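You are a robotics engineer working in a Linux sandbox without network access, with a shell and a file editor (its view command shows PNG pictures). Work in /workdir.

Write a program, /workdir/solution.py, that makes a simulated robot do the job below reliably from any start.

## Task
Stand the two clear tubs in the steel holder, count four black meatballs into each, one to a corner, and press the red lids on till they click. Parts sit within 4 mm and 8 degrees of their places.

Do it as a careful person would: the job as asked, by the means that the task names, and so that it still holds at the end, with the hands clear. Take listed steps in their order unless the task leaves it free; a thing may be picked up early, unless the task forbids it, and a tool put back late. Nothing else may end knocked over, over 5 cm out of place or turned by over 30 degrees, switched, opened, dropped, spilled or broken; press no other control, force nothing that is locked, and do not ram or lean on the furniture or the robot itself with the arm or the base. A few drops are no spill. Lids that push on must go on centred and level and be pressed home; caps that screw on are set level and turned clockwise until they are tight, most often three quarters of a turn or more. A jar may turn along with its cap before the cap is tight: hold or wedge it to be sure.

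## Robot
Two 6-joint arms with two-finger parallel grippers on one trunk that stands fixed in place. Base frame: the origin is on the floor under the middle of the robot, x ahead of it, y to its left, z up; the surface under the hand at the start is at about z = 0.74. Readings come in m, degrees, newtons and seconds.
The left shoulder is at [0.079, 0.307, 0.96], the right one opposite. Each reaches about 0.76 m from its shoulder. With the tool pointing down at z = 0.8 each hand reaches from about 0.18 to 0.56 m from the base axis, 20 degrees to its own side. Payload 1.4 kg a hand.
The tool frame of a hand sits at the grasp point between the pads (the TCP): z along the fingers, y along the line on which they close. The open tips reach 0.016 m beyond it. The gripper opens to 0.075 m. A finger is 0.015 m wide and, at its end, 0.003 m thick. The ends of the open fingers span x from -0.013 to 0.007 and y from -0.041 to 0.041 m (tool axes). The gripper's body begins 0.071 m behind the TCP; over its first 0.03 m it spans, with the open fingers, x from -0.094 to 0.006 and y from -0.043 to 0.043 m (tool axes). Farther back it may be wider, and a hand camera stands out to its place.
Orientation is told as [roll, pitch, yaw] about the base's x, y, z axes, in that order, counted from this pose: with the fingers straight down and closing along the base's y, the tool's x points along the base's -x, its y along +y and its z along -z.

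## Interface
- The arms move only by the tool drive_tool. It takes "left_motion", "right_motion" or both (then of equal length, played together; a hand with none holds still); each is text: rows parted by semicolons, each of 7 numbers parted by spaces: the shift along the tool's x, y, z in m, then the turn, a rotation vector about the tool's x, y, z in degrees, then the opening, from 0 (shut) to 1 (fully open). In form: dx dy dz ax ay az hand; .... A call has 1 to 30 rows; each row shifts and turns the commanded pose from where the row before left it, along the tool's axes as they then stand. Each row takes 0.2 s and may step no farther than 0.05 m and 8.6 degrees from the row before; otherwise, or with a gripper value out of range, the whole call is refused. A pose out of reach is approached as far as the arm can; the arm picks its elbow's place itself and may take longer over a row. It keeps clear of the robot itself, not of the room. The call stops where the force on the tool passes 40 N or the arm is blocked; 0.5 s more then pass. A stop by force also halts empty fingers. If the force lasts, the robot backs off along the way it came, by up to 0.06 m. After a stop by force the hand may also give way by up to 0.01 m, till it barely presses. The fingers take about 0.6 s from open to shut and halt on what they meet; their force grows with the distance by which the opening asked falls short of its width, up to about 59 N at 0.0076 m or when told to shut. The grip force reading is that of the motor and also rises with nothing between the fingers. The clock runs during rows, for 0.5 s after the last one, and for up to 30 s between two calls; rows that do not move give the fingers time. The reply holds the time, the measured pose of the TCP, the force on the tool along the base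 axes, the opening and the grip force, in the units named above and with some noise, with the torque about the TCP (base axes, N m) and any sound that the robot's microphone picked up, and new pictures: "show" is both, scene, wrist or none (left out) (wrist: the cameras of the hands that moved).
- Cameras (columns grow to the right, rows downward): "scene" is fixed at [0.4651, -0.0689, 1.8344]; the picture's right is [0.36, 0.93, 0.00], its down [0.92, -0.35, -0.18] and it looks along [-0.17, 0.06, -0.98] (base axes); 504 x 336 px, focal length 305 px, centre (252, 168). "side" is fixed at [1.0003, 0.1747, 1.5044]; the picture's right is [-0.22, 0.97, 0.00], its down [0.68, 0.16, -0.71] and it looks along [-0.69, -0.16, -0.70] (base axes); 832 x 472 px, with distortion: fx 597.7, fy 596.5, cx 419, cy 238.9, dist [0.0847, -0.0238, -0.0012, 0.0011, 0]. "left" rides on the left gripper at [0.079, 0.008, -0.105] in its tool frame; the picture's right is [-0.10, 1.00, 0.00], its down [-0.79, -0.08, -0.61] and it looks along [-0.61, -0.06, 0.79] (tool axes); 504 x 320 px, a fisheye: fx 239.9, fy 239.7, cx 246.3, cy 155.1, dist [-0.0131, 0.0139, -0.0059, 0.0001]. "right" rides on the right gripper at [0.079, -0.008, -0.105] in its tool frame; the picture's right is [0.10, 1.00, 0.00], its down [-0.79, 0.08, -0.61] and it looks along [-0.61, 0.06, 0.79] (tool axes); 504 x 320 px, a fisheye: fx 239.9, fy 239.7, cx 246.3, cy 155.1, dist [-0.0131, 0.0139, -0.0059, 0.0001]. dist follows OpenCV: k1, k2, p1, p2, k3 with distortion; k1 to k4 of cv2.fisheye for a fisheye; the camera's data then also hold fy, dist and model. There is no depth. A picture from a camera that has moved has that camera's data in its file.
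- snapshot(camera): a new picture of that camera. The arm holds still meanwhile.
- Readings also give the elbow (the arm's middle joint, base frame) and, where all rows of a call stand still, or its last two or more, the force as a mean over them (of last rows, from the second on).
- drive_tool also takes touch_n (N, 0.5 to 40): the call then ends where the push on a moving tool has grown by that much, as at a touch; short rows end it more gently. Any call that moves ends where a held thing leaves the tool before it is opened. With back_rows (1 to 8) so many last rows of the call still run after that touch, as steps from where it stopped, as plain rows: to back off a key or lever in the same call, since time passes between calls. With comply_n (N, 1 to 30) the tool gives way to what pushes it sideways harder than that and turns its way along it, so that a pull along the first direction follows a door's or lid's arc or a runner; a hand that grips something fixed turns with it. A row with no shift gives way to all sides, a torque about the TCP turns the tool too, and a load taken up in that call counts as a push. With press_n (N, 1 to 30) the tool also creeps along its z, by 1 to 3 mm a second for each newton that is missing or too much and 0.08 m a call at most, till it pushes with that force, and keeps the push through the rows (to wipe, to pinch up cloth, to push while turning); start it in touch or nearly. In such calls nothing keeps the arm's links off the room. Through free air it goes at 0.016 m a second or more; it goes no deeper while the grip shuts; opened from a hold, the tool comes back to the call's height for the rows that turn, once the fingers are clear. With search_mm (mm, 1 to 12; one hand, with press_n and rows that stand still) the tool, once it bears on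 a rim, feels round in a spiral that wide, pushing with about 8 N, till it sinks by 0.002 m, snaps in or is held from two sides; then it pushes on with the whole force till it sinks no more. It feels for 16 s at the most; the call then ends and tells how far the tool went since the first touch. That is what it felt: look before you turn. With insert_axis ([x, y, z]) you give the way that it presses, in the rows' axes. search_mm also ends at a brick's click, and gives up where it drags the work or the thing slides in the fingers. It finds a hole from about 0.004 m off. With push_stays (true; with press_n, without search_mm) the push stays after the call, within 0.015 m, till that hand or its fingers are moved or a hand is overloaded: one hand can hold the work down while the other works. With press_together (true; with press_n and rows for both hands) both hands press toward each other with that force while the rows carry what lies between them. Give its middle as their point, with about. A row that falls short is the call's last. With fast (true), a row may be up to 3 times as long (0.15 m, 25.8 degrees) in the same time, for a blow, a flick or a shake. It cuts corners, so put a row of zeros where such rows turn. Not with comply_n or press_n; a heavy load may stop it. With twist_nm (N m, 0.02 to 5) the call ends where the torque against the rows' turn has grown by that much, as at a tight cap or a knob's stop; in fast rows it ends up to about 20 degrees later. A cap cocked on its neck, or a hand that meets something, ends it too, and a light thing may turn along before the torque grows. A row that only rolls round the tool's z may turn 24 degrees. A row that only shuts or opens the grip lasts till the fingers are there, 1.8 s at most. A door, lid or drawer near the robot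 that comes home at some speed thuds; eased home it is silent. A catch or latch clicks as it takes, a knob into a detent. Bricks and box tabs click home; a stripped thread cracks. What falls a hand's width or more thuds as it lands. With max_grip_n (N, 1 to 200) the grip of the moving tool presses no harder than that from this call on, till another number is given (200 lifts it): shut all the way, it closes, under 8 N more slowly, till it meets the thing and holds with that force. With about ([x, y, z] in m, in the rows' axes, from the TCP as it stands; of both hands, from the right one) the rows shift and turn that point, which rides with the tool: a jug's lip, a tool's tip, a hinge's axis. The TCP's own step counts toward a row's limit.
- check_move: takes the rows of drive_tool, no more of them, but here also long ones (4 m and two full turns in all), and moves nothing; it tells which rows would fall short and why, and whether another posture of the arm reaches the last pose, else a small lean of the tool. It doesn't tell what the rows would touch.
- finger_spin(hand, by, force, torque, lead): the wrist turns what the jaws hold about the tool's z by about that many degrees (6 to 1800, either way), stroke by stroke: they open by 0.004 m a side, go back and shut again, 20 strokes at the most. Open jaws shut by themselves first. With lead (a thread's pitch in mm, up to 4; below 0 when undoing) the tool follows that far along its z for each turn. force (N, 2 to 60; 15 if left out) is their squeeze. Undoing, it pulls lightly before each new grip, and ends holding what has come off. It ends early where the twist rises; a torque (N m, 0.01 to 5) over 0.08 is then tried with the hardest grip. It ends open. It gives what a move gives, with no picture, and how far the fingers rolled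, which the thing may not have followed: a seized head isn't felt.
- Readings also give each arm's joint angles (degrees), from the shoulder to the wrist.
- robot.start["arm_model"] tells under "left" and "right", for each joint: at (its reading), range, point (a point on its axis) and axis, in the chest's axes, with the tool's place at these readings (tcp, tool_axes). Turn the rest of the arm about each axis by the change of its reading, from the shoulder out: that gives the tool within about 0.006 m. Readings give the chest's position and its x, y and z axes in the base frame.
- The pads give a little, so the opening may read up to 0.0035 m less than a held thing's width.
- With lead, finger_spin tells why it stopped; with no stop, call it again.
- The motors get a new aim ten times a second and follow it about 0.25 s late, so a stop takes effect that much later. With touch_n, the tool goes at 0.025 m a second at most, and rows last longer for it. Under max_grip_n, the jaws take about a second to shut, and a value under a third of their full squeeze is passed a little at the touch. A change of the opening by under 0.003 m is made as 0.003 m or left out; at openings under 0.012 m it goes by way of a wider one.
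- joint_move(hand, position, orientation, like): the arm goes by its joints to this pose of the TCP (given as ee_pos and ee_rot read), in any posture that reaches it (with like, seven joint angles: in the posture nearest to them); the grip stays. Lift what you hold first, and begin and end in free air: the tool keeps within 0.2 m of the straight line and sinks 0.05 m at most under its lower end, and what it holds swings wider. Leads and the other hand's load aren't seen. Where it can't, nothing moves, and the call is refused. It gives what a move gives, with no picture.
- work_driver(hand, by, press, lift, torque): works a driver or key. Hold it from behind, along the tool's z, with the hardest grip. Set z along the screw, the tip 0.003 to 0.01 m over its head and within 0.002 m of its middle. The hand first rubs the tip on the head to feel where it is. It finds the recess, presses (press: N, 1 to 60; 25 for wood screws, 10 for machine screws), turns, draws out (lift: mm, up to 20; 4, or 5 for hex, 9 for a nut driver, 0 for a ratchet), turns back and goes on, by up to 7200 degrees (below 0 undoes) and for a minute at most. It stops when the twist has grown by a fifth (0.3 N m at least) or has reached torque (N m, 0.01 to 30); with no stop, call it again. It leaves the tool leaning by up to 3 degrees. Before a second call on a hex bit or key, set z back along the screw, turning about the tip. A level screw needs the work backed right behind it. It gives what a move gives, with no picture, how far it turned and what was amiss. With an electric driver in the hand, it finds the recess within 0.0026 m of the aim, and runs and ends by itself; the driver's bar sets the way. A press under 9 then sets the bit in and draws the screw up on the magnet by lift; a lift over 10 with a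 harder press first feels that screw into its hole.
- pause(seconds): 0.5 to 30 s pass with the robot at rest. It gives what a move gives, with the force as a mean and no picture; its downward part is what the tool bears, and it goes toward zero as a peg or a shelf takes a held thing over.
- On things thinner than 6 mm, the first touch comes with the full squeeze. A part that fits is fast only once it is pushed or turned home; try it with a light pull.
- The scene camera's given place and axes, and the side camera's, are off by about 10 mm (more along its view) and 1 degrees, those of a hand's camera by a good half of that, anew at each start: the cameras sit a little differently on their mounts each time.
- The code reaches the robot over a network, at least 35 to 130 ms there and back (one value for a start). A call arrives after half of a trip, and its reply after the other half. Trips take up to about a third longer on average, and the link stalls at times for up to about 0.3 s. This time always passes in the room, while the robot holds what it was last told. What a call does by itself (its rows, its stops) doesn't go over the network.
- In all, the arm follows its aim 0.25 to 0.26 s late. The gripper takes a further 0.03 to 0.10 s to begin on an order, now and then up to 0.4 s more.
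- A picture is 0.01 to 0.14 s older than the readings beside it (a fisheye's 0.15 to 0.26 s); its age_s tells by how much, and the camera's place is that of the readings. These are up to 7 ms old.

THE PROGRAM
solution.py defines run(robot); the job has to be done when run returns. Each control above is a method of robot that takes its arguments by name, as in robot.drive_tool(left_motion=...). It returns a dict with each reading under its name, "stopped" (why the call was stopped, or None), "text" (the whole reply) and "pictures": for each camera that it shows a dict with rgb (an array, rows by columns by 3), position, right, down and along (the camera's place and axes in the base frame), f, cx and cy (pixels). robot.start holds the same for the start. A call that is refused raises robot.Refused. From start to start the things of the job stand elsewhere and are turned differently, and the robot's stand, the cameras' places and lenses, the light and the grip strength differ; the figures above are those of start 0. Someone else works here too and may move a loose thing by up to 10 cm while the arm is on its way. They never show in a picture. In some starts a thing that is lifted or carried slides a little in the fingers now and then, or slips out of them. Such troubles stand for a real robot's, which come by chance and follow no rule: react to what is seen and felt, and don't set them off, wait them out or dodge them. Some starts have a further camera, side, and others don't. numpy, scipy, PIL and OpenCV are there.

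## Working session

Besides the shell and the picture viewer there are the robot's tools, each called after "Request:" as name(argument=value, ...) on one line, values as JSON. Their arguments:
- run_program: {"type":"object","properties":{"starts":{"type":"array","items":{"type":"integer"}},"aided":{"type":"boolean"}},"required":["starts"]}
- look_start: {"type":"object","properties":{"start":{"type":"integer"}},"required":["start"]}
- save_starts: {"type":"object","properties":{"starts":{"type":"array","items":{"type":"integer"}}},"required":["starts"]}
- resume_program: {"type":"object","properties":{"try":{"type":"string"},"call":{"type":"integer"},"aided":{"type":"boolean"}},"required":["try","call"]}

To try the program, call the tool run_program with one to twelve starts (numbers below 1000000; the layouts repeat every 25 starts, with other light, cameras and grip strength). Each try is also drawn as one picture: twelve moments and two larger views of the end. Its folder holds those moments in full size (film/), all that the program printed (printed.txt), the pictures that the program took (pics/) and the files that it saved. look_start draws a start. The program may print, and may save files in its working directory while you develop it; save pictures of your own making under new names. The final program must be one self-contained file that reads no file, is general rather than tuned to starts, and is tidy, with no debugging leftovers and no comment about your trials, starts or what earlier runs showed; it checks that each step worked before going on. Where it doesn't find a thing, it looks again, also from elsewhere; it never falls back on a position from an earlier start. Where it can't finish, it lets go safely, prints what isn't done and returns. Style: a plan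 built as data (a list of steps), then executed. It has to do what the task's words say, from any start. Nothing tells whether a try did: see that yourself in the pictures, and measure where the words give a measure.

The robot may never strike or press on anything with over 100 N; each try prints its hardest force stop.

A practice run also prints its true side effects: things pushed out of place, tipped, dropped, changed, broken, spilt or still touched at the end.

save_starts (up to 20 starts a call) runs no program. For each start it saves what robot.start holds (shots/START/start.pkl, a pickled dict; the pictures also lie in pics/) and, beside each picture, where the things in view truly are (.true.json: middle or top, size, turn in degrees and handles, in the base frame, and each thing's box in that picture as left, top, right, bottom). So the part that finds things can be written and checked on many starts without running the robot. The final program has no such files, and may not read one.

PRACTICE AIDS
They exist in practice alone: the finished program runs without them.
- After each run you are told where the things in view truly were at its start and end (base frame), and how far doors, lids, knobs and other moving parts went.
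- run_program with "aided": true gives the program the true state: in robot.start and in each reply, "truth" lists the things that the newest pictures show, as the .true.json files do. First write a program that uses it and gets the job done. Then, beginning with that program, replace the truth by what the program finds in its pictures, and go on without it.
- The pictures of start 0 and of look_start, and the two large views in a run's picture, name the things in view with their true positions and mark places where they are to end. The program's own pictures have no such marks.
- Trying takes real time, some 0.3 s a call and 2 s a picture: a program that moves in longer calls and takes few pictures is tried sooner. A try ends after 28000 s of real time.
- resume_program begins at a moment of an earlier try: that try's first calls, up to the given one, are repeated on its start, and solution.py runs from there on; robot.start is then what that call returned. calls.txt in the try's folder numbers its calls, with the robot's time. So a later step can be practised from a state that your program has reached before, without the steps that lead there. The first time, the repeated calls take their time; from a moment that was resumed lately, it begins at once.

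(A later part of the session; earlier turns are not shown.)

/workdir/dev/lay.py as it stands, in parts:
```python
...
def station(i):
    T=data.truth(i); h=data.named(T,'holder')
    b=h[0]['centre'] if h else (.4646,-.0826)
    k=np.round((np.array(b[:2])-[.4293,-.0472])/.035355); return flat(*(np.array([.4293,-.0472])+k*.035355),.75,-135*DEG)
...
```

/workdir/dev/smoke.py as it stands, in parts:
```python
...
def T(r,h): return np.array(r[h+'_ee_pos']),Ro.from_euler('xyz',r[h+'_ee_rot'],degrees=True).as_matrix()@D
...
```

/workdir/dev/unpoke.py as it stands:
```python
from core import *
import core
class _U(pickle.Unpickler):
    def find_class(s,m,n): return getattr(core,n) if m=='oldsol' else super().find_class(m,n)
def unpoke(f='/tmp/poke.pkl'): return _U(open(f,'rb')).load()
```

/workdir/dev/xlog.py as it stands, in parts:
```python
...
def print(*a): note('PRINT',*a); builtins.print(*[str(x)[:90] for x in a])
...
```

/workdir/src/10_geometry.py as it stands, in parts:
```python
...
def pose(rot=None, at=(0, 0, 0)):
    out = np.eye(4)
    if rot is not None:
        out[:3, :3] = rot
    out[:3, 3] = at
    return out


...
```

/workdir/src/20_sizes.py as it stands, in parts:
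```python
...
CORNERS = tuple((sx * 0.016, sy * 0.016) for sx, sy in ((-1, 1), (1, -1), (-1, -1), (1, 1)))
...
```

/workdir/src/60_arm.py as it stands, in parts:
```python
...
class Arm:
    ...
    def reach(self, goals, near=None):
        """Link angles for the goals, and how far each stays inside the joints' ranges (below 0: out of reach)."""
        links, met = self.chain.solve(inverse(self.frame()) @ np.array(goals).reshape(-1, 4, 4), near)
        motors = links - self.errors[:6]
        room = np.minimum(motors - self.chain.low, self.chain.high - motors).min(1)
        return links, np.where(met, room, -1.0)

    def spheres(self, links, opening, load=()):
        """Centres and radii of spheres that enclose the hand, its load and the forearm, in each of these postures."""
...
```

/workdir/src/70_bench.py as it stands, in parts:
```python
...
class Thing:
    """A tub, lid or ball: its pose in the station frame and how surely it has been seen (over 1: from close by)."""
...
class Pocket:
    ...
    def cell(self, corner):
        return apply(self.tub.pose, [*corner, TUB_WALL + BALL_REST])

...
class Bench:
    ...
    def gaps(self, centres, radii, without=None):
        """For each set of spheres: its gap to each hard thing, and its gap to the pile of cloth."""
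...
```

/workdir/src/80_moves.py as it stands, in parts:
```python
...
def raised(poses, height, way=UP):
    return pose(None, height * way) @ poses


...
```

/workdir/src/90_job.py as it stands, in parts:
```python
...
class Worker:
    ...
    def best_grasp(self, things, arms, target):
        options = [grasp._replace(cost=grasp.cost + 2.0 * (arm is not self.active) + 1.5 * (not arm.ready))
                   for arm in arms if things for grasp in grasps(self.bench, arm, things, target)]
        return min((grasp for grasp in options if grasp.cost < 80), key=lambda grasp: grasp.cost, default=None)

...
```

```bash
cd /workdir/dev; cat > /tmp/a.py <<'E'
import sys; sys.path.insert(0,'/workdir/dev')
from unpoke import *
w,(arm,goal),k=unpoke()
B=w.bench
t=[t for t in B.loose if t.kind=='ball' and t.pose[1,3]<-.15][0]
for dx in (0,.01,.02,.03,.05,.08):
    u=Thing('ball',pose(None,B.station[:3,:3].T@[dx,0,0])@t.pose,1)
    g=w.best_grasp([u],[arm],pose(None,B.pockets[1].cell(CORNERS[2])))
    if not g: print(dx,None); continue
    gs=[B.gaps(*arm.spheres(arm.reach(raised(u.pose@g.hold,h))[0],.043))[0][0,2]*1e3 for h in (0,.026,.055)]
    print(dx,(B.station@u.pose)[:3,3],'cost %.1f'%g.cost,np.round(gs))
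E
python /tmp/a.py; cd ..; dev/mk dev/xlog.py;  OMP_NUM_THREADS=1 timeout 500 python dev/smoke.py '008*' 70 | tail -3
```

```text
0 [ 0.18 -0.13  0.75] cost 33.3 [216. 228. 244.]
0.01 [ 0.19 -0.13  0.75] cost 15.5 [207. 219. 235.]
0.02 [ 0.2  -0.13  0.75] cost 3.5 [198. 211. 227.]
0.03 [ 0.21 -0.13  0.75] cost 2.7 [189. 202. 219.]
0.05 [ 0.23 -0.13  0.75] cost 18.0 [205. 220. 232.]
0.08 [ 0.26 -0.13  0.75] cost 28.0 [246. 255. 263.]
stand tub 1 in the holder: the tub caught on the holder
stand tub 2 in the holder: the tub caught on the holder
cut
```

```bash
cd /workdir/dev; sed -i 's/\[0\]\[0,2\]\*1e3/[0][0].min()*1e3/' /tmp/a.py; python /tmp/a.py
```

```text
0 [ 0.18 -0.13  0.75] cost 33.3 [-0. -8. -8.]
0.01 [ 0.19 -0.13  0.75] cost 15.5 [7. 2. 2.]
0.02 [ 0.2  -0.13  0.75] cost 3.5 [ 7. 12. 12.]
0.03 [ 0.21 -0.13  0.75] cost 2.7 [ 7. 22. 22.]
0.05 [ 0.23 -0.13  0.75] cost 18.0 [ 2. 24. 43.]
0.08 [ 0.26 -0.13  0.75] cost 28.0 [-2. 24. 38.]
```

Request:
run_program(starts=[814,817,818,819,820,821,822,824], aided=true)

```text
start 814: the program ran to its end; ended at 637 s after 235 calls; force stops 0; side effects: none; picture: runs/028_start814/film.png
truly, at the start (base frame, m): portion tub middle [0.409, -0.033, 0.767], turned -73.0 degrees; boiled meatball middle [0.59, -0.218, 0.764], turned -10.0 degrees; boiled meatball middle [0.58, -0.103, 0.751], turned 87.0 degrees; boiled meatball middle [0.613, -0.344, 0.753], turned -136.0 degrees; boiled meatball middle [0.459, -0.311, 0.764], turned -42.0 degrees; portion tub middle [0.286, -0.117, 0.767], turned 60.0 degrees; boiled meatball middle [0.642, -0.284, 0.753], turned 37.0 degrees; boiled meatball middle [0.514, -0.258, 0.764], turned -56.0 degrees; boiled meatball middle [0.41, -0.388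, 0.763], turned -15.0 degrees; boiled meatball middle [0.493, -0.343, 0.764], turned -33.0 degrees; tub lid middle [0.257, -0.245, 0.762], turned -135.0 degrees; tub lid middle [0.349, -0.337, 0.762], turned -135.0 degrees; grey work board middle [0.407, -0.223, 0.753], turned -135.0 degrees; tub holder middle [0.429, -0.189, 0.759], turned -135.0 degrees; red t-shirt middle [0.632, 0.006, 0.784], its own corners (two of the hem, then the upper outer ends) [[0.572, -0.066, 0.743], [0.626, 0.027, 0.742], [0.667, -0.142, 0.752], [0.541, 0.0, 0.741]], the middle of its top edge [0.733, 0.062, 0.745], 12% lying open
truly, at the end (base frame, m): portion tub middle [0.47, -0.161, 0.775], turned -45.0 degrees; boiled meatball middle [0.424, -0.229, 0.773], turned -8.0 degrees; boiled meatball middle [0.402, -0.206, 0.771], turned 84.0 degrees; boiled meatball middle [0.38, -0.229, 0.773], turned -122.0 degrees; boiled meatball middle [0.471, -0.183, 0.773], turned -28.0 degrees; portion tub middle [0.402, -0.228, 0.775], turned 45.0 degrees; boiled meatball middle [0.401, -0.251, 0.773], turned 31.0 degrees; boiled meatball middle [0.445, -0.161, 0.773], turned -38.0 degrees; boiled meatball middle [0.47, -0.138, 0.773], turned 30.0 degrees; boiled meatball middle [0.491, -0.163, 0.774], turned -25.0 degrees; tub lid middle [0.402, -0.228, 0.798], turned -135.0 degrees; tub lid middle [0.47, -0.161, 0.798], turned -134.0 degrees; grey work board middle [0.407, -0.223, 0.753], turned -135.0 degrees; tub holder middle [0.429, -0.189, 0.759], turned -135.0 degrees

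start 817: the program ran to its end; ended at 744 s after 275 calls; force stops 0; side effects: none; picture: runs/028_start817/film.png
truly, at the start (base frame, m): portion tub middle [0.424, 0.139, 0.767], turned -155.0 degrees; boiled meatball middle [0.455, -0.163, 0.764], turned -59.0 degrees; boiled meatball middle [0.558, 0.004, 0.763], turned -116.0 degrees; boiled meatball middle [0.495, -0.134, 0.764], turned -97.0 degrees; boiled meatball middle [0.323, 0.127, 0.753], turned -104.0 degrees; portion tub middle [0.308, 0.003, 0.767], turned -135.0 degrees; boiled meatball middle [0.657, -0.159, 0.751], turned 2.0 degrees; boiled meatball middle [0.579, -0.055, 0.764], turned 83.0 degrees; boiled meatball middle [0.426, -0.236, 0.763], turned -19.0 degrees; boiled meatball middle [0.494, -0.201, 0.764], turned -33.0 degrees; tub lid middle [0.273, -0.143, 0.762], turned 130.0 degrees; tub lid middle [0.349, -0.196, 0.762], turned -135.0 degrees; grey work board middle [0.407, -0.081, 0.753], turned -135.0 degrees; tub holder middle [0.429, -0.047, 0.759], turned -135.0 degrees; red t-shirt middle [0.632, 0.148, 0.784], its own corners (two of the hem, then the upper outer ends) [[0.572, 0.076, 0.743], [0.626, 0.169, 0.742], [0.667, 0.0, 0.752], [0.541, 0.141, 0.741]], the middle of its top edge [0.733, 0.203, 0.745], 12% lying open
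truly, at the end (base frame, m): portion tub middle [0.402, -0.086, 0.775], turned 135.0 degrees; boiled meatball middle [0.492, -0.02, 0.773], turned -86.0 degrees; boiled meatball middle [0.401, -0.11, 0.773], turned -135.0 degrees; boiled meatball middle [0.448, -0.018, 0.773], turned -81.0 degrees; boiled meatball middle [0.467, 0.005, 0.773], turned -110.0 degrees; portion tub middle [0.47, -0.019, 0.775], turned -135.0 degrees; boiled meatball middle [0.403, -0.065, 0.772], turned -1.0 degrees; boiled meatball middle [0.379, -0.086, 0.773], turned 98.0 degrees; boiled meatball middle [0.425, -0.087, 0.773], turned -10.0 degrees; boiled meatball middle [0.471, -0.042, 0.773], turned -33.0 degrees; tub lid middle [0.47, -0.019, 0.798], turned 135.0 degrees; tub lid middle [0.402, -0.086, 0.798], turned -135.0 degrees
stand tub 2 in the holder: the tub caught on the holder
see that 4 balls sit in the corners of tub 2: a ball lies off its place

start 818: the program ran to its end; ended at 610 s after 228 calls; force stops 0; side effects: none; picture: runs/028_start818/film.png
truly, at the start (base frame, m): portion tub middle [0.421, -0.025, 0.767], turned -135.0 degrees; boiled meatball middle [0.58, -0.064, 0.752], turned 141.0 degrees; boiled meatball middle [0.567, -0.209, 0.764], turned 6.0 degrees; boiled meatball middle [0.489, 0.002, 0.763], turned -163.0 degrees; boiled meatball middle [0.494, -0.276, 0.764], turned -42.0 degrees; portion tub middle [0.343, -0.103, 0.767], turned -135.0 degrees; boiled meatball middle [0.552, -0.007, 0.753], turned -79.0 degrees; boiled meatball middle [0.598, -0.237, 0.764], turned 78.0 degrees; boiled meatball middle [0.564, -0.274, 0.764], turned -167.0 degrees; boiled meatball middle [0.452, -0.386, 0.763],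 turned 76.0 degrees; tub lid middle [0.292, -0.21, 0.762], turned -135.0 degrees; tub lid middle [0.384, -0.318, 0.762], turned 55.0 degrees; grey work board middle [0.442, -0.187, 0.753], turned -135.0 degrees; tub holder middle [0.465, -0.154, 0.759], turned -135.0 degrees
truly, at the end (base frame, m): portion tub middle [0.437, -0.193, 0.775], turned -135.0 degrees; boiled meatball middle [0.438, -0.171, 0.772], turned 143.0 degrees; boiled meatball middle [0.459, -0.194, 0.773], turned 6.0 degrees; boiled meatball middle [0.483, -0.124, 0.773], turned -174.0 degrees; boiled meatball middle [0.505, -0.101, 0.773], turned -41.0 degrees; portion tub middle [0.505, -0.125, 0.775], turned -135.0 degrees; boiled meatball middle [0.438, -0.214, 0.773], turned -95.0 degrees; boiled meatball middle [0.415, -0.194, 0.773], turned 92.0 degrees; boiled meatball middle [0.505, -0.148, 0.773], turned -152.0 degrees; boiled meatball middle [0.53, -0.126, 0.773], turned 57.0 degrees; tub lid middle [0.505, -0.125, 0.798], turned -135.0 degrees; tub lid middle [0.437, -0.193, 0.798], turned 45.0 degrees
stand tub 1 in the holder: the tub caught on the holder

start 819: the program ran to its end; ended at 652 s after 237 calls; force stops 0; side effects: none; picture: runs/028_start819/film.png
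truly, at the start (base frame, m): portion tub middle [0.402, 0.107, 0.767], turned -137.0 degrees; boiled meatball middle [0.527, -0.08, 0.764], turned -128.0 degrees; boiled meatball middle [0.5, 0.095, 0.753], turned -25.0 degrees; boiled meatball middle [0.495, -0.134, 0.764], turned -97.0 degrees; boiled meatball middle [0.459, -0.17, 0.764], turned -42.0 degrees; portion tub middle [0.308, 0.003, 0.767], turned -135.0 degrees; boiled meatball middle [0.599, -0.094, 0.764], turned 158.0 degrees; boiled meatball middle [0.563, -0.131, 0.764], turned 78.0 degrees; boiled meatball middle [0.421, -0.252, 0.763], turned 150.0 degrees; boiled meatball middle [0.562, 0.058, 0.753], turned -46.0 degrees; tub lid middle [0.27, -0.108, 0.762], turned 136.0 degrees; tub lid middle [0.349, -0.196, 0.762], turned -135.0 degrees; grey work board middle [0.407, -0.081, 0.753], turned -135.0 degrees; tub holder middle [0.429, -0.047, 0.759], turned -135.0 degrees; red t-shirt middle [0.632, 0.148, 0.784], its own corners (two of the hem, then the upper outer ends) [[0.572, 0.076, 0.743], [0.626, 0.169, 0.742], [0.667, 0.0, 0.752], [0.541, 0.141, 0.741]], the middle of its top edge [0.733, 0.203, 0.745], 12% lying open
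truly, at the end (base frame, m): portion tub middle [0.402, -0.087, 0.775], turned -135.0 degrees; boiled meatball middle [0.402, -0.111, 0.773], turned -128.0 degrees; boiled meatball middle [0.38, -0.088, 0.773], turned -56.0 degrees; boiled meatball middle [0.448, -0.021, 0.773], turned -82.0 degrees; boiled meatball middle [0.47, 0.003, 0.773], turned -68.0 degrees; portion tub middle [0.47, -0.019, 0.775], turned -135.0 degrees; boiled meatball middle [0.427, -0.085, 0.773], turned 171.0 degrees; boiled meatball middle [0.471, -0.04, 0.773], turned 90.0 degrees; boiled meatball middle [0.492, -0.021, 0.773], turned 2.0 degrees; boiled meatball middle [0.405, -0.063, 0.773], turned -64.0 degrees; tub lid middle [0.47, -0.019, 0.798], turned 135.0 degrees; tub lid middle [0.402, -0.087, 0.798], turned -135.0 degrees
see that 4 balls sit in the corners of tub 2: a ball lies off its place
see that 4 balls sit in the corners of tub 2: a ball lies off its place

start 820: the program ran to its end; ended at 689 s after 260 calls; force stops 0; side effects: none; picture: runs/028_start820/film.png
truly, at the start (base frame, m): portion tub middle [0.421, -0.025, 0.767], turned -135.0 degrees; boiled meatball middle [0.595, -0.045, 0.751], turned -163.0 degrees; boiled meatball middle [0.567, -0.209, 0.764], turned 6.0 degrees; boiled meatball middle [0.53, -0.24, 0.764], turned -97.0 degrees; boiled meatball middle [0.433, -0.379, 0.763], turned 11.0 degrees; portion tub middle [0.325, -0.1, 0.767], turned -150.0 degrees; boiled meatball middle [0.703, -0.173, 0.752], turned 138.0 degrees; boiled meatball middle [0.598, -0.237, 0.764], turned 78.0 degrees; boiled meatball middle [0.564, -0.274, 0.764], turned -167.0 degrees; boiled meatball middle [0.514, 0.038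, 0.753], turned -65.0 degrees; tub lid middle [0.292, -0.21, 0.762], turned -135.0 degrees; tub lid middle [0.348, -0.286, 0.762], turned -121.0 degrees; grey work board middle [0.442, -0.187, 0.753], turned -135.0 degrees; tub holder middle [0.465, -0.154, 0.759], turned -135.0 degrees; red t-shirt middle [0.668, 0.042, 0.784], its own corners (two of the hem, then the upper outer ends) [[0.607, -0.03, 0.743], [0.662, 0.063, 0.742], [0.702, -0.106, 0.752], [0.577, 0.035, 0.741]], the middle of its top edge [0.769, 0.097, 0.745], 12% lying open
truly, at the end (base frame, m): portion tub middle [0.506, -0.125, 0.775], turned -135.0 degrees; boiled meatball middle [0.44, -0.172, 0.771], turned 178.0 degrees; boiled meatball middle [0.505, -0.151, 0.773], turned 9.0 degrees; boiled meatball middle [0.529, -0.125, 0.773], turned -115.0 degrees; boiled meatball middle [0.485, -0.127, 0.773], turned 44.0 degrees; portion tub middle [0.438, -0.193, 0.775], turned -135.0 degrees; boiled meatball middle [0.438, -0.217, 0.772], turned 156.0 degrees; boiled meatball middle [0.459, -0.194, 0.773], turned 92.0 degrees; boiled meatball middle [0.509, -0.101, 0.773], turned -161.0 degrees; boiled meatball middle [0.414, -0.193, 0.773], turned -83.0 degrees; tub lid middle [0.506, -0.125, 0.798], turned -134.0 degrees; tub lid middle [0.438, -0.193, 0.798], turned -135.0 degrees; grey work board middle [0.442, -0.187, 0.753], turned -135.0 degrees
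see that 4 balls sit in the corners of tub 1: a ball lies off its place
see that 4 balls sit in the corners of tub 1: a ball lies off its place
see that 4 balls sit in the corners of tub 1: a ball lies off its place
see that 4 balls sit in the corners of tub 2: a ball lies off its place

start 821: the program ran to its end; ended at 661 s after 243 calls; force stops 0; side effects: none; picture: runs/028_start821/film.png
truly, at the start (base frame, m): portion tub middle [0.416, 0.105, 0.767], turned -143.0 degrees; boiled meatball middle [0.604, -0.101, 0.764], turned -20.0 degrees; boiled meatball middle [0.543, -0.143, 0.764], turned 21.0 degrees; boiled meatball middle [0.425, 0.004, 0.763], turned -121.0 degrees; boiled meatball middle [0.494, -0.205, 0.764], turned -42.0 degrees; portion tub middle [0.343, -0.032, 0.767], turned -135.0 degrees; boiled meatball middle [0.495, 0.091, 0.753], turned -118.0 degrees; boiled meatball middle [0.438, -0.314, 0.763], turned 169.0 degrees; boiled meatball middle [0.692, -0.19, 0.751], turned 52.0 degrees; boiled meatball middle [0.529, -0.237, 0.764], turned -33.0 degrees; tub lid middle [0.292, -0.139, 0.762], turned -135.0 degrees; tub lid middle [0.364, -0.238, 0.762], turned -126.0 degrees; tub holder middle [0.465, -0.083, 0.759], turned -135.0 degrees; grey work board middle [0.442, -0.117, 0.753], turned -135.0 degrees
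truly, at the end (base frame, m): portion tub middle [0.438, -0.122, 0.775], turned -135.0 degrees; boiled meatball middle [0.438, -0.1, 0.773], turned -5.0 degrees; boiled meatball middle [0.461, -0.123, 0.773], turned 23.0 degrees; boiled meatball middle [0.53, -0.053, 0.773], turned -167.0 degrees; boiled meatball middle [0.504, -0.078, 0.773], turned -25.0 degrees; portion tub middle [0.506, -0.054, 0.775], turned -45.0 degrees; boiled meatball middle [0.415, -0.123, 0.773], turned -132.0 degrees; boiled meatball middle [0.506, -0.029, 0.773], turned -168.0 degrees; boiled meatball middle [0.439, -0.145, 0.771], turned 66.0 degrees; boiled meatball middle [0.483, -0.056, 0.773], turned 4.0 degrees; tub lid middle [0.506, -0.054, 0.798], turned -134.0 degrees; tub lid middle [0.438, -0.122, 0.798], turned -135.0 degrees
see that 4 balls sit in the corners of tub 1: a ball lies off its place
see that 4 balls sit in the corners of tub 1: a ball lies off its place

start 822: the program ran to its end; ended at 807 s after 255 calls; force stops 0; side effects: none; picture: runs/028_start822/film.png
truly, at the start (base frame, m): portion tub middle [0.421, 0.046, 0.767], turned -135.0 degrees; boiled meatball middle [0.585, 0.035, 0.753], turned -46.0 degrees; boiled meatball middle [0.567, -0.138, 0.764], turned 6.0 degrees; boiled meatball middle [0.53, -0.17, 0.764], turned -97.0 degrees; boiled meatball middle [0.467, -0.286, 0.763], turned -83.0 degrees; portion tub middle [0.343, -0.032, 0.767], turned -135.0 degrees; boiled meatball middle [0.634, -0.129, 0.764], turned 158.0 degrees; boiled meatball middle [0.598, -0.166, 0.764], turned 78.0 degrees; boiled meatball middle [0.564, -0.204, 0.764], turned -167.0 degrees; boiled meatball middle [0.529, -0.237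, 0.764], turned -33.0 degrees; tub lid middle [0.301, -0.164, 0.762], turned -44.0 degrees; tub lid middle [0.406, -0.245, 0.762], turned -44.0 degrees; grey work board middle [0.442, -0.117, 0.753], turned -135.0 degrees; tub holder middle [0.465, -0.083, 0.759], turned -135.0 degrees; red t-shirt middle [0.668, 0.112, 0.784], its own corners (two of the hem, then the upper outer ends) [[0.607, 0.04, 0.743], [0.662, 0.133, 0.742], [0.702, -0.036, 0.752], [0.577, 0.106, 0.741]], the middle of its top edge [0.769, 0.168, 0.745], 12% lying open
truly, at the end (base frame, m): portion tub middle [0.438, -0.122, 0.775], turned -135.0 degrees; boiled meatball middle [0.438, -0.098, 0.773], turned -54.0 degrees; boiled meatball middle [0.505, -0.077, 0.773], turned 5.0 degrees; boiled meatball middle [0.437, -0.144, 0.773], turned -96.0 degrees; boiled meatball middle [0.529, -0.055, 0.773], turned 109.0 degrees; portion tub middle [0.506, -0.055, 0.775], turned -135.0 degrees; boiled meatball middle [0.417, -0.122, 0.773], turned 129.0 degrees; boiled meatball middle [0.463, -0.122, 0.773], turned 101.0 degrees; boiled meatball middle [0.506, -0.031, 0.773], turned -134.0 degrees; boiled meatball middle [0.482, -0.055, 0.773], turned -63.0 degrees; tub lid middle [0.438, -0.122, 0.798], turned -45.0 degrees; tub lid middle [0.506, -0.055, 0.798], turned -44.0 degrees
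put ball 2 into tub 1: the ball is not where it was seen
put ball 3 into tub 1: the right hand does not get to its place
put ball 4 into tub 1: the ball is not where it was seen
put ball 1 into tub 2: the ball is not where it was seen
put ball 2 into tub 2: the ball is not where it was seen
put ball 4 into tub 2: the ball is not where it was seen
put ball 4 into tub 2: the ball is not where it was seen
put ball 4 into tub 2: the ball is not where it was seen
put ball 4 into tub 2: no ball is found within reach

start 824: the program ran to its end; ended at 642 s after 225 calls; force stops 0; side effects: none; picture: runs/028_start824/film.png
truly, at the start (base frame, m): portion tub middle [0.365, 0.098, 0.767], turned -67.0 degrees; boiled meatball middle [0.531, 0.018, 0.751], turned 148.0 degrees; boiled meatball middle [0.496, -0.138, 0.764], turned 6.0 degrees; boiled meatball middle [0.579, -0.253, 0.751], turned 142.0 degrees; boiled meatball middle [0.424, -0.205, 0.764], turned -42.0 degrees; portion tub middle [0.28, -0.047, 0.767], turned 123.0 degrees; boiled meatball middle [0.31, -0.184, 0.763], turned 1.0 degrees; boiled meatball middle [0.556, -0.163, 0.764], turned 62.0 degrees; boiled meatball middle [0.336, -0.251, 0.763], turned 123.0 degrees; boiled meatball middle [0.458, -0.237, 0.764], turned -33.0 degrees; tub lid middle [0.221, -0.139, 0.762], turned -135.0 degrees; tub lid middle [0.395, -0.296, 0.762], turned -35.0 degrees; tub holder middle [0.394, -0.083, 0.759], turned -135.0 degrees; grey work board middle [0.371, -0.117, 0.753], turned -135.0 degrees; red t-shirt middle [0.597, 0.112, 0.784], its own corners (two of the hem, then the upper outer ends) [[0.536, 0.04, 0.743], [0.591, 0.133, 0.742], [0.631, -0.036, 0.752], [0.506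, 0.106, 0.741]], the middle of its top edge [0.698, 0.168, 0.745], 12% lying open
truly, at the end (base frame, m): portion tub middle [0.367, -0.122, 0.775], turned -45.0 degrees; boiled meatball middle [0.367, -0.143, 0.773], turned 142.0 degrees; boiled meatball middle [0.41, -0.055, 0.773], turned 14.0 degrees; boiled meatball middle [0.433, -0.033, 0.771], turned 172.0 degrees; boiled meatball middle [0.344, -0.121, 0.773], turned -29.0 degrees; portion tub middle [0.433, -0.053, 0.775], turned 135.0 degrees; boiled meatball middle [0.433, -0.076, 0.773], turned -1.0 degrees; boiled meatball middle [0.366, -0.1, 0.773], turned 77.0 degrees; boiled meatball middle [0.391, -0.12, 0.773], turned 146.0 degrees; boiled meatball middle [0.455, -0.055, 0.773], turned -18.0 degrees; tub lid middle [0.367, -0.122, 0.798], turned -135.0 degrees; tub lid middle [0.433, -0.053, 0.798], turned -45.0 degrees
stand tub 2 in the holder: the tub caught on the holder
put ball 4 into tub 2: the fingers missed the ball
put ball 4 into tub 2: the ball is not where it was seen
```

```bash
cd /workdir; python dev/ends.py 28 | head -10; cat dev/ends.py; grep -B9 -A2 "PRINT" runs/028_start822/notes.txt | cut -c1-200
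```

```text
028_start814 -1.2 +2.4 +0.4 -2.6 -1.2 -0.6 -1.2 +1.1
028_start817 +1.7 -1.9 +0.4 +1.1 -1.2 -1.2 +3.3 +1.1
028_start818 -1.2 -1.2 -1.9 -1.2 -1.2 +1.4 +0.4 +2.6
028_start819 +1.4 -1.2 +3.1 +3.3 -2.1 -0.6 -1.9 -2.1
028_start820 +3.5 +0.4 -2.6 +3.3 -2.6 +1.4 -1.9 +1.4
028_start821 -0.6 +1.1 +1.1 +1.1 +1.7 +2.4 +2.4 +2.0
028_start822 +1.4 -1.2 -1.6 +2.4 -1.2 +0.4 +1.4 +1.4
028_start824 -1.6 +1.1 -1.2 +2.4 +2.0 -2.6 +0.4 -2.1
64 [1.4 2.4 2.6 3.3 3.4 3.5] mean [0.15 0.09]
max axis [1.7 1.7 1.7 1.7 1.7 1.7 1.7 2.4 2.4 2.4 3.1 3.1 3.1 3.1 3.1]
import pickle,glob,sys,numpy as np
allo=[]
for d in sorted(glob.glob('runs/0*/log.pkl')):
    n=int(d.split('/')[1][:3])
    if n<int(sys.argv[1]): continue
    try: LOG,LOOKS=pickle.load(open(d,'rb'))
    except Exception as e: print(d,e); continue
    T=[r['truth'] for _,_,r in LOG if r.get('truth')]
    if not T: continue
    out=[]
    best={}
    for t in T[::-1]:
        tubs=[x for x in t if 'portion' in x['name'] and abs(x['centre'][2]-.775)<.002]
        balls=[x for x in t if 'ball' in x['name']]
        for tb in tubs:
            key=tuple(np.round(np.array(tb['centre'][:2])/.03)) 
            key=int(tb['centre'][0]>np.mean([x['centre'][0] for x in tubs])) if len(tubs)==2 else None
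            if key is None or key in best: continue
            b=[np.array(x['centre'])-tb['centre'] for x in balls if np.linalg.norm(np.array(x['centre'][:2])-tb['centre'][:2])<.04 and x['centre'][2]<.78]
            if len(b)==4:
                y=np.radians(tb['yaw']); R=np.array([[np.cos(y),np.sin(y)],[-np.sin(y),np.cos(y)]])
                o=[np.abs(R@x[:2])*1e3-16 for x in b]; best[key]=o
        if len(best)==2: break
    o=np.array(sum(best.values(),[]))
    if len(o):
        allo+=list(o); print(d.split('/')[1],' '.join('%s%.1f'%('+' if x.sum()>0 else '-',np.linalg.norm(x)) for x in o))
allo=np.array(allo); n=np.linalg.norm(allo,axis=1); print(len(n),np.percentile(n,[50,80,90,95,99,100]).round(1), 'mean',allo.mean(0).round(2))
print('max axis',np.sort(allo.max(1))[-15:].round(1))
print([x for x in T[-1] if 'ball' in x['name']][:3]); print([x for x in T[-1] if 'portion' in x['name']][:1])
[63]   fingers 43.0 -> 42.8 0.1N
[63]   route z [ 89. 114.  80.] ends [32.5 41. ] least 33 mid 99 soft 149
[64]   travel 1 [14, 108, 79] [ 0.   0.  -0.2  0.1 -0.2 -0.1]
[64] look r 0.82/98 local [ 0.4 -1.3  1.1 -0.2  0.1 -0.1] 
[64]   shown ['ball[-36, 154]', 'ball[-87, 154]', 'ball[16, 157]', 'ball[-34, 112]', 'ball[62, 157]', 'ball 1.62 err [-1.7  1.1 -0. ]']
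[64] grasp right ball [14, 109, 14] cost 0.1 open 43 lean 0 yaw 149
[65]   glide [-0.7 -0.1 -0.1 -0.1  0.2  0. ] F [ 0.1  0.6 -0.4]
[65] look r 0.76/111 local [-0.5 -1.1  1.1 -0.1 -0.1  0. ] 
[65]   shown []
[65] PRINT put ball 2 into tub 1: the ball is not where it was seen
[65] ===== put ball 2 into tub 1 cpu 40
[65] grasp right ball [62, 157, 14] cost 0.6 open 43 lean 0 yaw 180
--
[78]   fingers 43.0 -> 43.3 0.1N
[78]   route z [ 88. 113.  80.] ends [31.7 40.6] least 32 mid 99 soft 148
[79]   travel 1 [15, 111, 80] [ 0.1  0.3 -0.5  0.4  0.  -0. ]
[79] look r 0.80/103 local [-0.2 -0.7  0.4 -0.1  0.4 -0.1] 
[79]   shown ['ball[-37, 154]', 'ball[-34, 112]', 'ball[-88, 154]', 'ball[16, 157]', 'ball 1.70 err [-2.4  2.1 -0. ]']
[79] grasp right ball [13, 110, 14] cost 0.8 open 43 lean 10 yaw 149
[80]   glide [-0.4 -0.2 -0.1 -0.2  0.   0.2] F [-0.3  0.4 -0.1]
[80] look r 0.77/108 local [ 0.4 -0.9  0.7 -0.1  0.  -0.1] 
[80]   shown ['ball 1.58 err [  4.8 -12.3  -0. ]']
[80] PRINT put ball 3 into tub 1: the right hand does not get to its place
[80] ===== put ball 3 into tub 1 cpu 51
[80] grasp right ball [16, 157, 14] cost 2.1 open 43 lean 19 yaw 165
--
[96]   fingers 43.0 -> 43.0 0.0N
[96]   route z [ 89. 114.  80.] ends [31.4 41.1] least 31 mid 99 soft 146
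[97]   travel 1 [15, 108, 79] [ 0.   0.2 -0.5  0.3  0.1 -0. ]
[97] look r 0.79/97 local [ 0.9 -1.3  0.5 -0.2  0.1 -0.1] 
[97]   shown ['ball[-37, 154]', 'ball[-88, 154]', 'ball[-34, 112]', 'ball 1.61 err [-2.2  1.2 -0. ]']
[97] grasp right ball [13, 109, 14] cost 0.1 open 43 lean 0 yaw 149
[98]   glide [-0.1 -0.2  0.1 -0.1 -0.3 -0.1] F [ 0.7 -0.7 -0.1]
[98] look r 0.77/111 local [ 0.4 -0.8  0.4 -0.   0.1 -0. ] 
[98]   shown []
[98] PRINT put ball 4 into tub 1: the ball is not where it was seen
[98] ===== put ball 4 into tub 1 cpu 62
[98] grasp right ball [-34, 112, 14] cost 2.1 open 43 lean 19 yaw -150
--
[110]   fingers 43.0 -> 43.5 0.1N
[110]   route z [ 88. 113.  80.] ends [31.1 41.2] least 31 mid 99 soft 148
[111]   travel 1 [14, 110, 79] [ 0.   0.1 -0.3  0.3 -0.1 -0.1]
[111] look r 0.80/95 local [ 0.1 -0.6 -0.1 -0.   0.2 -0.1] 
[111]   shown ['ball[-36, 154]', 'ball[-87, 154]', 'ball 1.56 err [-1.4  1.4 -0. ]']
[111] grasp right ball [14, 109, 14] cost 0.1 open 43 lean 0 yaw 149
[112]   glide [ 1.2 -1.7 -1.  -0.2 -0.4 -0. ] F [-1.2  0.9 -0.2]
[112] look r 0.77/109 local [ 0.3 -1.2  0.3 -0.2 -0.  -0.1] 
[112]   shown []
[112] PRINT put ball 1 into tub 2: the ball is not where it was seen
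[112] ===== put ball 1 into tub 2 cpu 72
[112] grasp right ball [-36, 154, 14] cost 3.5 open 43 lean 27 yaw -165
--
[123]   fingers 43.0 -> 43.2 0.0N
[123]   route z [91. 96. 96. 80.] ends [33.6 41.1] least 34 mid 99 soft 192
[124]   travel 1 [13, 111, 81] [-0.  -0.1  0.4 -0.2  0.1  0. ]
[124] look r 0.77/98 local [-0.2 -1.1  0.2 -0.3  0.2 -0.1] 
[124]   shown ['ball[-87, 154]', 'ball 1.58 err [-1.5  1.1 -0. ]']
[124] grasp right ball [14, 109, 14] cost 0.1 open 43 lean 0 yaw 149
[125]   glide [-0.1 -0.1 -0.4  0.  -0.1  0.1] F [-0.7  0.6  0.1]
[125] look r 0.77/110 local [ 0.1 -1.5  0.3 -0.2 -0.  -0.1] 
[125]   shown []
[125] PRINT put ball 2 into tub 2: the ball is not where it was seen
[125] ===== put ball 2 into tub 2 cpu 82
[125] grasp right ball [-87, 154, 14] cost 8.2 open 43 lean 35 yaw -135
--
[176] stock ['lid[155, 74]0.95', 'lid[173, -58]0.93', 'ball[-244, 154]0.39']
[176] no grasp 1
[176] ROLL right [-244.3  153.9    3. ] way [ 0.9 -0.5  0. ] true [-62.9  23.9  23. ]
[177]   fingers 0.0 -> 0.0 44.1N
[177]   route z [271.  60.] ends [172.1  34. ] least 34 mid 70 soft 22
[179]   travel 2 [-237, 148, 63] [-0.  -0.2  0.8 -0.3 -0.1 -0.1]
[179]   wide 0.55 sc 10 was 0.57 sc 10
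[179] look r 0.57/17 local [ 0.1 -0.1  0.2 -0.  -0.   0. ] 
[179]   shown []
[179] PRINT put ball 4 into tub 2: the ball is not where it was seen
[179] ===== put ball 4 into tub 2 cpu 126
[179] no grasp 0
[179]   route z [ 61. 271.] ends [ 38.6 170.9] least 39 mid 71 soft 22
[181]   travel 2 [409, 139, 272] [-0.   0.1  0.   0.1  0.1  0.1]
[183] stock ['lid[155, 74]0.95', 'lid[173, -58]0.93', 'ball[176, -215]0.53']
[183] grasp right ball [176, -215, 3] cost 7.8 open 43 lean 19 yaw -150
[184]   fingers 43.0 -> 42.7 0.1N
[184]   route z [272.  69.] ends [159.5   4.8] least 5 mid 71 soft 281
[185]   travel 1 [174, -213, 68] [ 0.1 -0.1  0.   0.2 -0.1 -0.1]
[185] look r 0.90/15 local [-0.3 -1.2 -0.4  0.1 -0.   0. ] 
[185]   shown []
[185] PRINT put ball 4 into tub 2: the ball is not where it was seen
[185] ===== put ball 4 into tub 2 cpu 137
[185] no grasp 0
[185]   route z [ 67. 270.] ends [  5.8 156.9] least 6 mid 72 soft 279
[186]   travel 1 [408, 138, 270] [-0.1 -0.1  0.   0.1  0.1  0.1]
[188] stock ['lid[155, 74]0.95', 'lid[173, -58]0.93', 'ball[175, -214]0.24']
[188] grasp right ball [175, -214, 3] cost 10.4 open 43 lean 19 yaw -165
[188]   route z [270.  69.] ends [157.1   2. ] least 2 mid 70 soft 298
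[189]   travel 1 [175, -210, 69] [ 0.4  0.1 -0.  -0.2 -0.   0.3]
[189] look r 0.88/31 local [-0.6 -0.3 -0.3  0.1 -0.  -0. ] 
[189]   shown []
[189] PRINT put ball 4 into tub 2: the ball is not where it was seen
[189] ===== put ball 4 into tub 2 cpu 149
[189] no grasp 0
--
[201]   travel 1 [-43, -43, 130] [-0.1 -0.2  1.  -0.3 -0.2 -0.2]
[201] look l 0.87/116 local [-0.1  0.7  0.8  0.1 -0.1  0.4] 
[201]   route z [133. 156.] ends [ 76.7 115.4] least 77 mid 99 soft 108
[202]   travel 1 [-66, -123, 154] [ 0.1 -0.2 -0.1 -0.1  0.3 -0. ]
[202] look l 0.86/74 local [ 0.1 -0.5  0.2 -0.2  0.  -0. ] 
[202]   route z [154. 270.] ends [114.9 150.2] least 115 mid 154 soft 133
[203]   travel 1 [-253, -533, 270] [-0.1  0.   0.1  0.  -1.3  0.1]
[205] stock ['lid[173, -58]0.95', 'lid[155, 74]0.89']
[205] no grasp 0
[205] PRINT put ball 4 into tub 2: no ball is found within reach
[205] ===== put ball 4 into tub 2 cpu 188
[205] no grasp 0
```

```bash
cd /workdir; for s in 817 818 824; do echo "#### $s"; grep -B22 -A1 "caught on" runs/028_start$s/notes.txt | cut -c1-200; done
```

```text
#### 817
[34]   fingers 0.0 -> 65.3 8.6N
[34] look r 0.83/80 local [-1.4  1.  -0.7 -0.   0.5 -0.3] held err [-2.6 -0.3  0.1] yaw -1.2 tilt 0.6/0 in [ 5.4  0.  28.1]
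[35]   glide [-0.4 -0.3  2.3  0.1  0.4  0.1] F [-1.6 -0.3 -1.5]
[35]   route z [ 63. 127. 127.  77.] ends [35.4 24.9] least 25 mid 60 soft 49
[36]   travel 1 [47, -1, 78] [ 0.2  0.6 -0.6  0.4  0.1  0.1]
[36] look r 0.77/191 local [-1.  -0.1  0.9 -0.1  0.2  0. ] held err [1.3 1.8 8.9] yaw -1.0 tilt 6.8/6 in [ 5.4  0.  28.1]
[37]   glide [ 1.7 -0.2 -1.9 -0.1 -0.6 -0.1] F [ 0.4 -0.2 -0.5]
[37] look r 0.79/191 local [-1.5  0.1  0.9  0.  -0.  -0. ] held err [0.8 1.7 8.2] yaw -1.1 tilt 7.6/7 in [ 5.4  0.  28.1]
[38]   trim 1 True [ 0.6  0.6 -0.7 -0.2 -0.5 -0.1]
[39]   glide [ 1.1  0.4 -5.5 -0.1 -0.5 -0.1] F [0.9 0.6 4.3]
[40]   glide [ 3.   3.2 -2.7  0.3 -1.  -0.3] F [-3.3 -1.  -0.3]
[41]   glide [ 5.   4.1 -7.6  0.2 -1.2 -0.1] F [ 3.2 -2.1  4.6]
[42]   glide [  3.5   2.4 -11.   -0.3  -1.   -0.4] F [ 3.7 -1.4  6.1]
[42] hooked [-0.5  1.2  8. ]
[42] look r 0.80/188 local [-0.5  0.9  0.9 -0.1 -0.1 -0.1] held err [0.6 1.3 7.7] yaw -0.7 tilt 0.8/0 in [ 5.4  0.  28.1]
[43]   glide [-2.4  0.3  0.2  0.1  0.2  0.1] F [ 1.6  0.8 -0.9]
[43]   route z [ 63. 113. 113.  57.] ends [17.5 30. ] least 18 mid 44 soft 76
[44]   travel 1 [-89, -136, 53] [-0.1  0.2 -1.3  0.9 -0.3  0. ]
[44] look r 0.84/120 local [-1.7 -0.8 -1.1  0.1  0.2  0.2] held err [-3.1  0.6  7.7] yaw -0.7 tilt 0.5/2 in [ 5.4  0.  28.1]
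[45]   glide [-3.5 -0.5 -6.   0.1 -0.1  0.1] F [4.8 1.1 4.6]
[47]   fingers 75.0 -> 74.9 0.1N
[48]   glide [-2.  -0.2  2.2 -0.   0.  -0. ] F [ 2.   1.1 -0.4]
[48] PRINT stand tub 2 in the holder: the tub caught on the holder
[48] ===== stand tub 2 in the holder cpu 25
#### 818
[17]   fingers 0.0 -> 65.0 10.2N
[17] look r 0.88/76 local [-0.2 -0.1 -1.2  0.1  0.4  0. ] held err [-1.1 -1.9 -0.1] yaw -0.6 tilt 0.9/0 in [-1.5 -0.7 32.6]
[18]   glide [-0.2 -0.4  1.4 -0.1 -0.   0.1] F [ 0.9 -1.3 -0.2]
[18]   route z [ 65. 106. 106.  81.] ends [26.3 27.2] least 26 mid 54 soft 96
[19]   travel 1 [-48, 11, 80] [ 0.1  0.1 -0.5  0.3  0.1  0. ]
[19] look r 0.80/181 local [-1.9  0.9 -0.   0.   0.1 -0.1] held err [-0.6  0.  -0.5] yaw 0.0 tilt 7.2/6 in [-1.5 -0.7 32.6]
[20]   glide [-0.4 -1.7 -0.2 -0.1 -0.1  0.2] F [ 1.5  0.1 -0.9]
[20] look r 0.79/177 local [-1.   0.5 -0.1 -0.   0.2 -0.1] held err [-1.1  0.3 -0.7] yaw -0.9 tilt 7.2/6 in [-1.5 -0.7 32.6]
[21]   trim 1 True [ 0.1 -0.8 -0.   0.2 -0.3  0.1]
[22]   glide [-1.8  0.2  1.7  0.2  0.2  0.1] F [-0.3  0.3  1.2]
[23]   glide [ 3.6 -2.2 -2.3 -0.1 -0.7 -0. ] F [-4.2  1.1 -0.3]
[24]   glide [ 5.  -1.2 -9.6 -0.5 -1.3 -0.2] F [ 2.7 -2.   3.5]
[25]   glide [  2.8  -0.7 -10.2  -0.3  -0.6  -0.1] F [ 4.2 -0.9  3.1]
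[25] hooked [ 0.3 -2.7  7.2]
[25] look r 0.74/180 local [-0.8 -0.3  1.   0.2  0.1 -0.1] held err [-1.4 -0.4 -0.1] yaw -0.1 tilt 0.5/3 in [-1.5 -0.7 32.6]
[26]   glide [-0.4  0.2  0.8  0.1  0.2 -0. ] F [-1.1 -0.  -0.1]
[26]   route z [68. 93. 93. 63.] ends [17.5 18.5] least 18 mid 42 soft 90
[27]   travel 1 [-69, -131, 60] [ 0.  -0.6  0.6 -0.4 -0.1  0.1]
[27] look r 0.87/57 local [ 1.2 -0.5 -1.8 -0.1  0.5 -0.2] held err [-0.3 -0.7  0.3] yaw -0.9 tilt 0.4/3 in [-1.5 -0.7 32.6]
[28]   glide [ 0.1  1.  -1.2  0.2 -0.1 -0.2] F [-0.5 -0.2  1.8]
[30]   fingers 75.0 -> 75.0 0.1N
[31]   glide [-1.4 -0.   0.3 -0.   0.2  0. ] F [-1.8  0.3 -0.4]
[31] PRINT stand tub 1 in the holder: the tub caught on the holder
[31] ===== stand tub 1 in the holder cpu 19
#### 824
[38]   fingers 0.0 -> 65.5 8.5N
[38] look r 0.89/25 local [-0.6  0.4 -0.3 -0.2  0.   0.1] held err [-0.3 -2.2  0.9] yaw 0.2 tilt 0.5/0 in [ 2.   0.9 33.3]
[39]   glide [ 0.1 -0.3  1.6 -0.2 -0.1  0.2] F [-0.5  0.2  0.2]
[39]   route z [ 66. 132. 132.  82.] ends [32.6 27.2] least 27 mid 59 soft 74
[40]   travel 1 [47, 14, 82] [ 0.1 -0.3  0.5 -0.2  0.1  0.3]
[40] look r 0.73/204 local [-0.9  0.   0.3 -0.1 -0.3 -0.1] held err [ 0.1 -0.8  7.6] yaw 0.3 tilt 7.1/5 in [ 2.   0.9 33.3]
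[41]   glide [ 0.7 -0.2 -1.6 -0.1 -0.1  0.1] F [0.5 0.5 0.8]
[41] look r 0.73/212 local [-0.8 -0.4  0.1 -0.2 -0.2 -0.3] held err [ 0.5 -0.2  6.8] yaw -0.2 tilt 7.0/4 in [ 2.   0.9 33.3]
[41]   trim 0 True [ 0.2 -0.4 -1.5 -0.2 -0.2  0.4]
[42]   glide [ 0.4 -0.1 -4.1 -0.  -0.1  0.1] F [ 0.6 -0.   3.8]
[43]   glide [-4.8 -4.4 -1.6 -0.1  0.5  0.7] F [3.7 2.1 0.8]
[44]   glide [-5.1 -5.  -3.4 -1.1  1.1  0.4] F [1.1 0.1 6.8]
[45]   glide [-2.8 -3.  -8.5 -0.9  0.9  0.7] F [-0.8  0.1  4.6]
[45] hooked [-0.2 -0.   5.5]
[45] look r 0.72/208 local [ 0.4 -0.5  0.3  0.1 -0.3  0. ] held err [ 1.1 -0.6  5.2] yaw -0.3 tilt 1.5/0 in [ 2.   0.9 33.3]
[46]   glide [ 0.9 -0.3  0.3 -0.1 -0.1  0. ] F [ 0.1 -0.1  0.4]
[46]   route z [ 66. 116. 116.  63.] ends [14.9 30. ] least 15 mid 46 soft 65
[47]   travel 1 [-99, -126, 62] [ 0.2 -0.5  0.6 -0.7 -0.3  0.2]
[47] look r 0.83/61 local [ 0.5  1.1 -1.  -0.1  0.1  0.1] held err [-0.5 -1.4  6.7] yaw -0.1 tilt 0.3/1 in [ 2.   0.9 33.3]
[48]   glide [-1.6 -1.  -4.5 -0.2  0.4  0.3] F [-1.9  0.6  6.6]
[50]   fingers 75.0 -> 74.9 0.1N
[51]   glide [ 0.4 -0.3  2.2  0.  -0.2  0. ] F [ 2.5 -0.3 -0.6]
[51] PRINT stand tub 2 in the holder: the tub caught on the holder
[51] ===== stand tub 2 in the holder cpu 26
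```

```bash
cd /workdir; ls; ls dev src runs | head -120; wc -l src/*
```

```text
dev
notes.txt
pics
runs
shots
solution.py
src
start0
dev:
arm_err.py
ballf.npy
ballset.py
cache.py
capture.py
cmdx.py
core.py
creep.py
data.py
drops.py
e1.py
e2.py
e3.py
ed.py
ends.py
fit0.py
fit_fingers.py
fit_shelf.py
fit_station.py
fit_tub.py
fixed.pkl
fric.py
geo.py
jt.py
jt2.py
jt3.py
jt4.py
lay.py
lidlog.py
lint.py
mk
mkexp.py
p4.py
p5.py
poke.py
poses.py
rd.py
seatset.py
show.py
smoke.py
spreads.py
spreads2.py
state.py
t1.py
t_ball.py
t_ball2.py
t_ball3.py
t_ball4.py
t_ballfine.py
t_edge.py
t_far.py
t_filter.py
t_find.py
t_first.py
t_gone.py
t_hard.py
t_lidhold.py
t_lidhold2.py
t_m5.py
t_meas.py
t_meas2.py
t_meas3.py
t_meas4.py
t_plan.py
t_rib.py
t_rib2.py
t_rib3.py
t_rib4.py
t_roll.py
t_route.py
t_seat.py
t_spread.py
t_steep.py
t_stock.py
t_tub.py
t_tub2.py
t_tubpos.py
t_wide.py
tr.py
tubset.py
unpoke.py
v1.py
v2.py
v3.py
v4.py
v5.py
views.pkl
x1.py
x2.py
x3.py
x4.py
x5.py
xaim.py
xfar.py
xhead.py
xlib.py
xlid.py
xlog.py
xnoside.py
xresume.py

runs:
003_start6
004_start1
004_start16
004_start7
005_start16
006_start16
006_start7
007_start16
008_start16
010_start101
010_start113
011_start100
012_start102
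012_start103
012_start126
012_start138
013_start102
   103 src/10_geometry.py
    30 src/20_sizes.py
   224 src/30_view.py
   131 src/40_models.py
   306 src/50_find.py
   357 src/60_arm.py
   249 src/70_bench.py
   227 src/80_moves.py
   639 src/90_job.py
  2266 total
```

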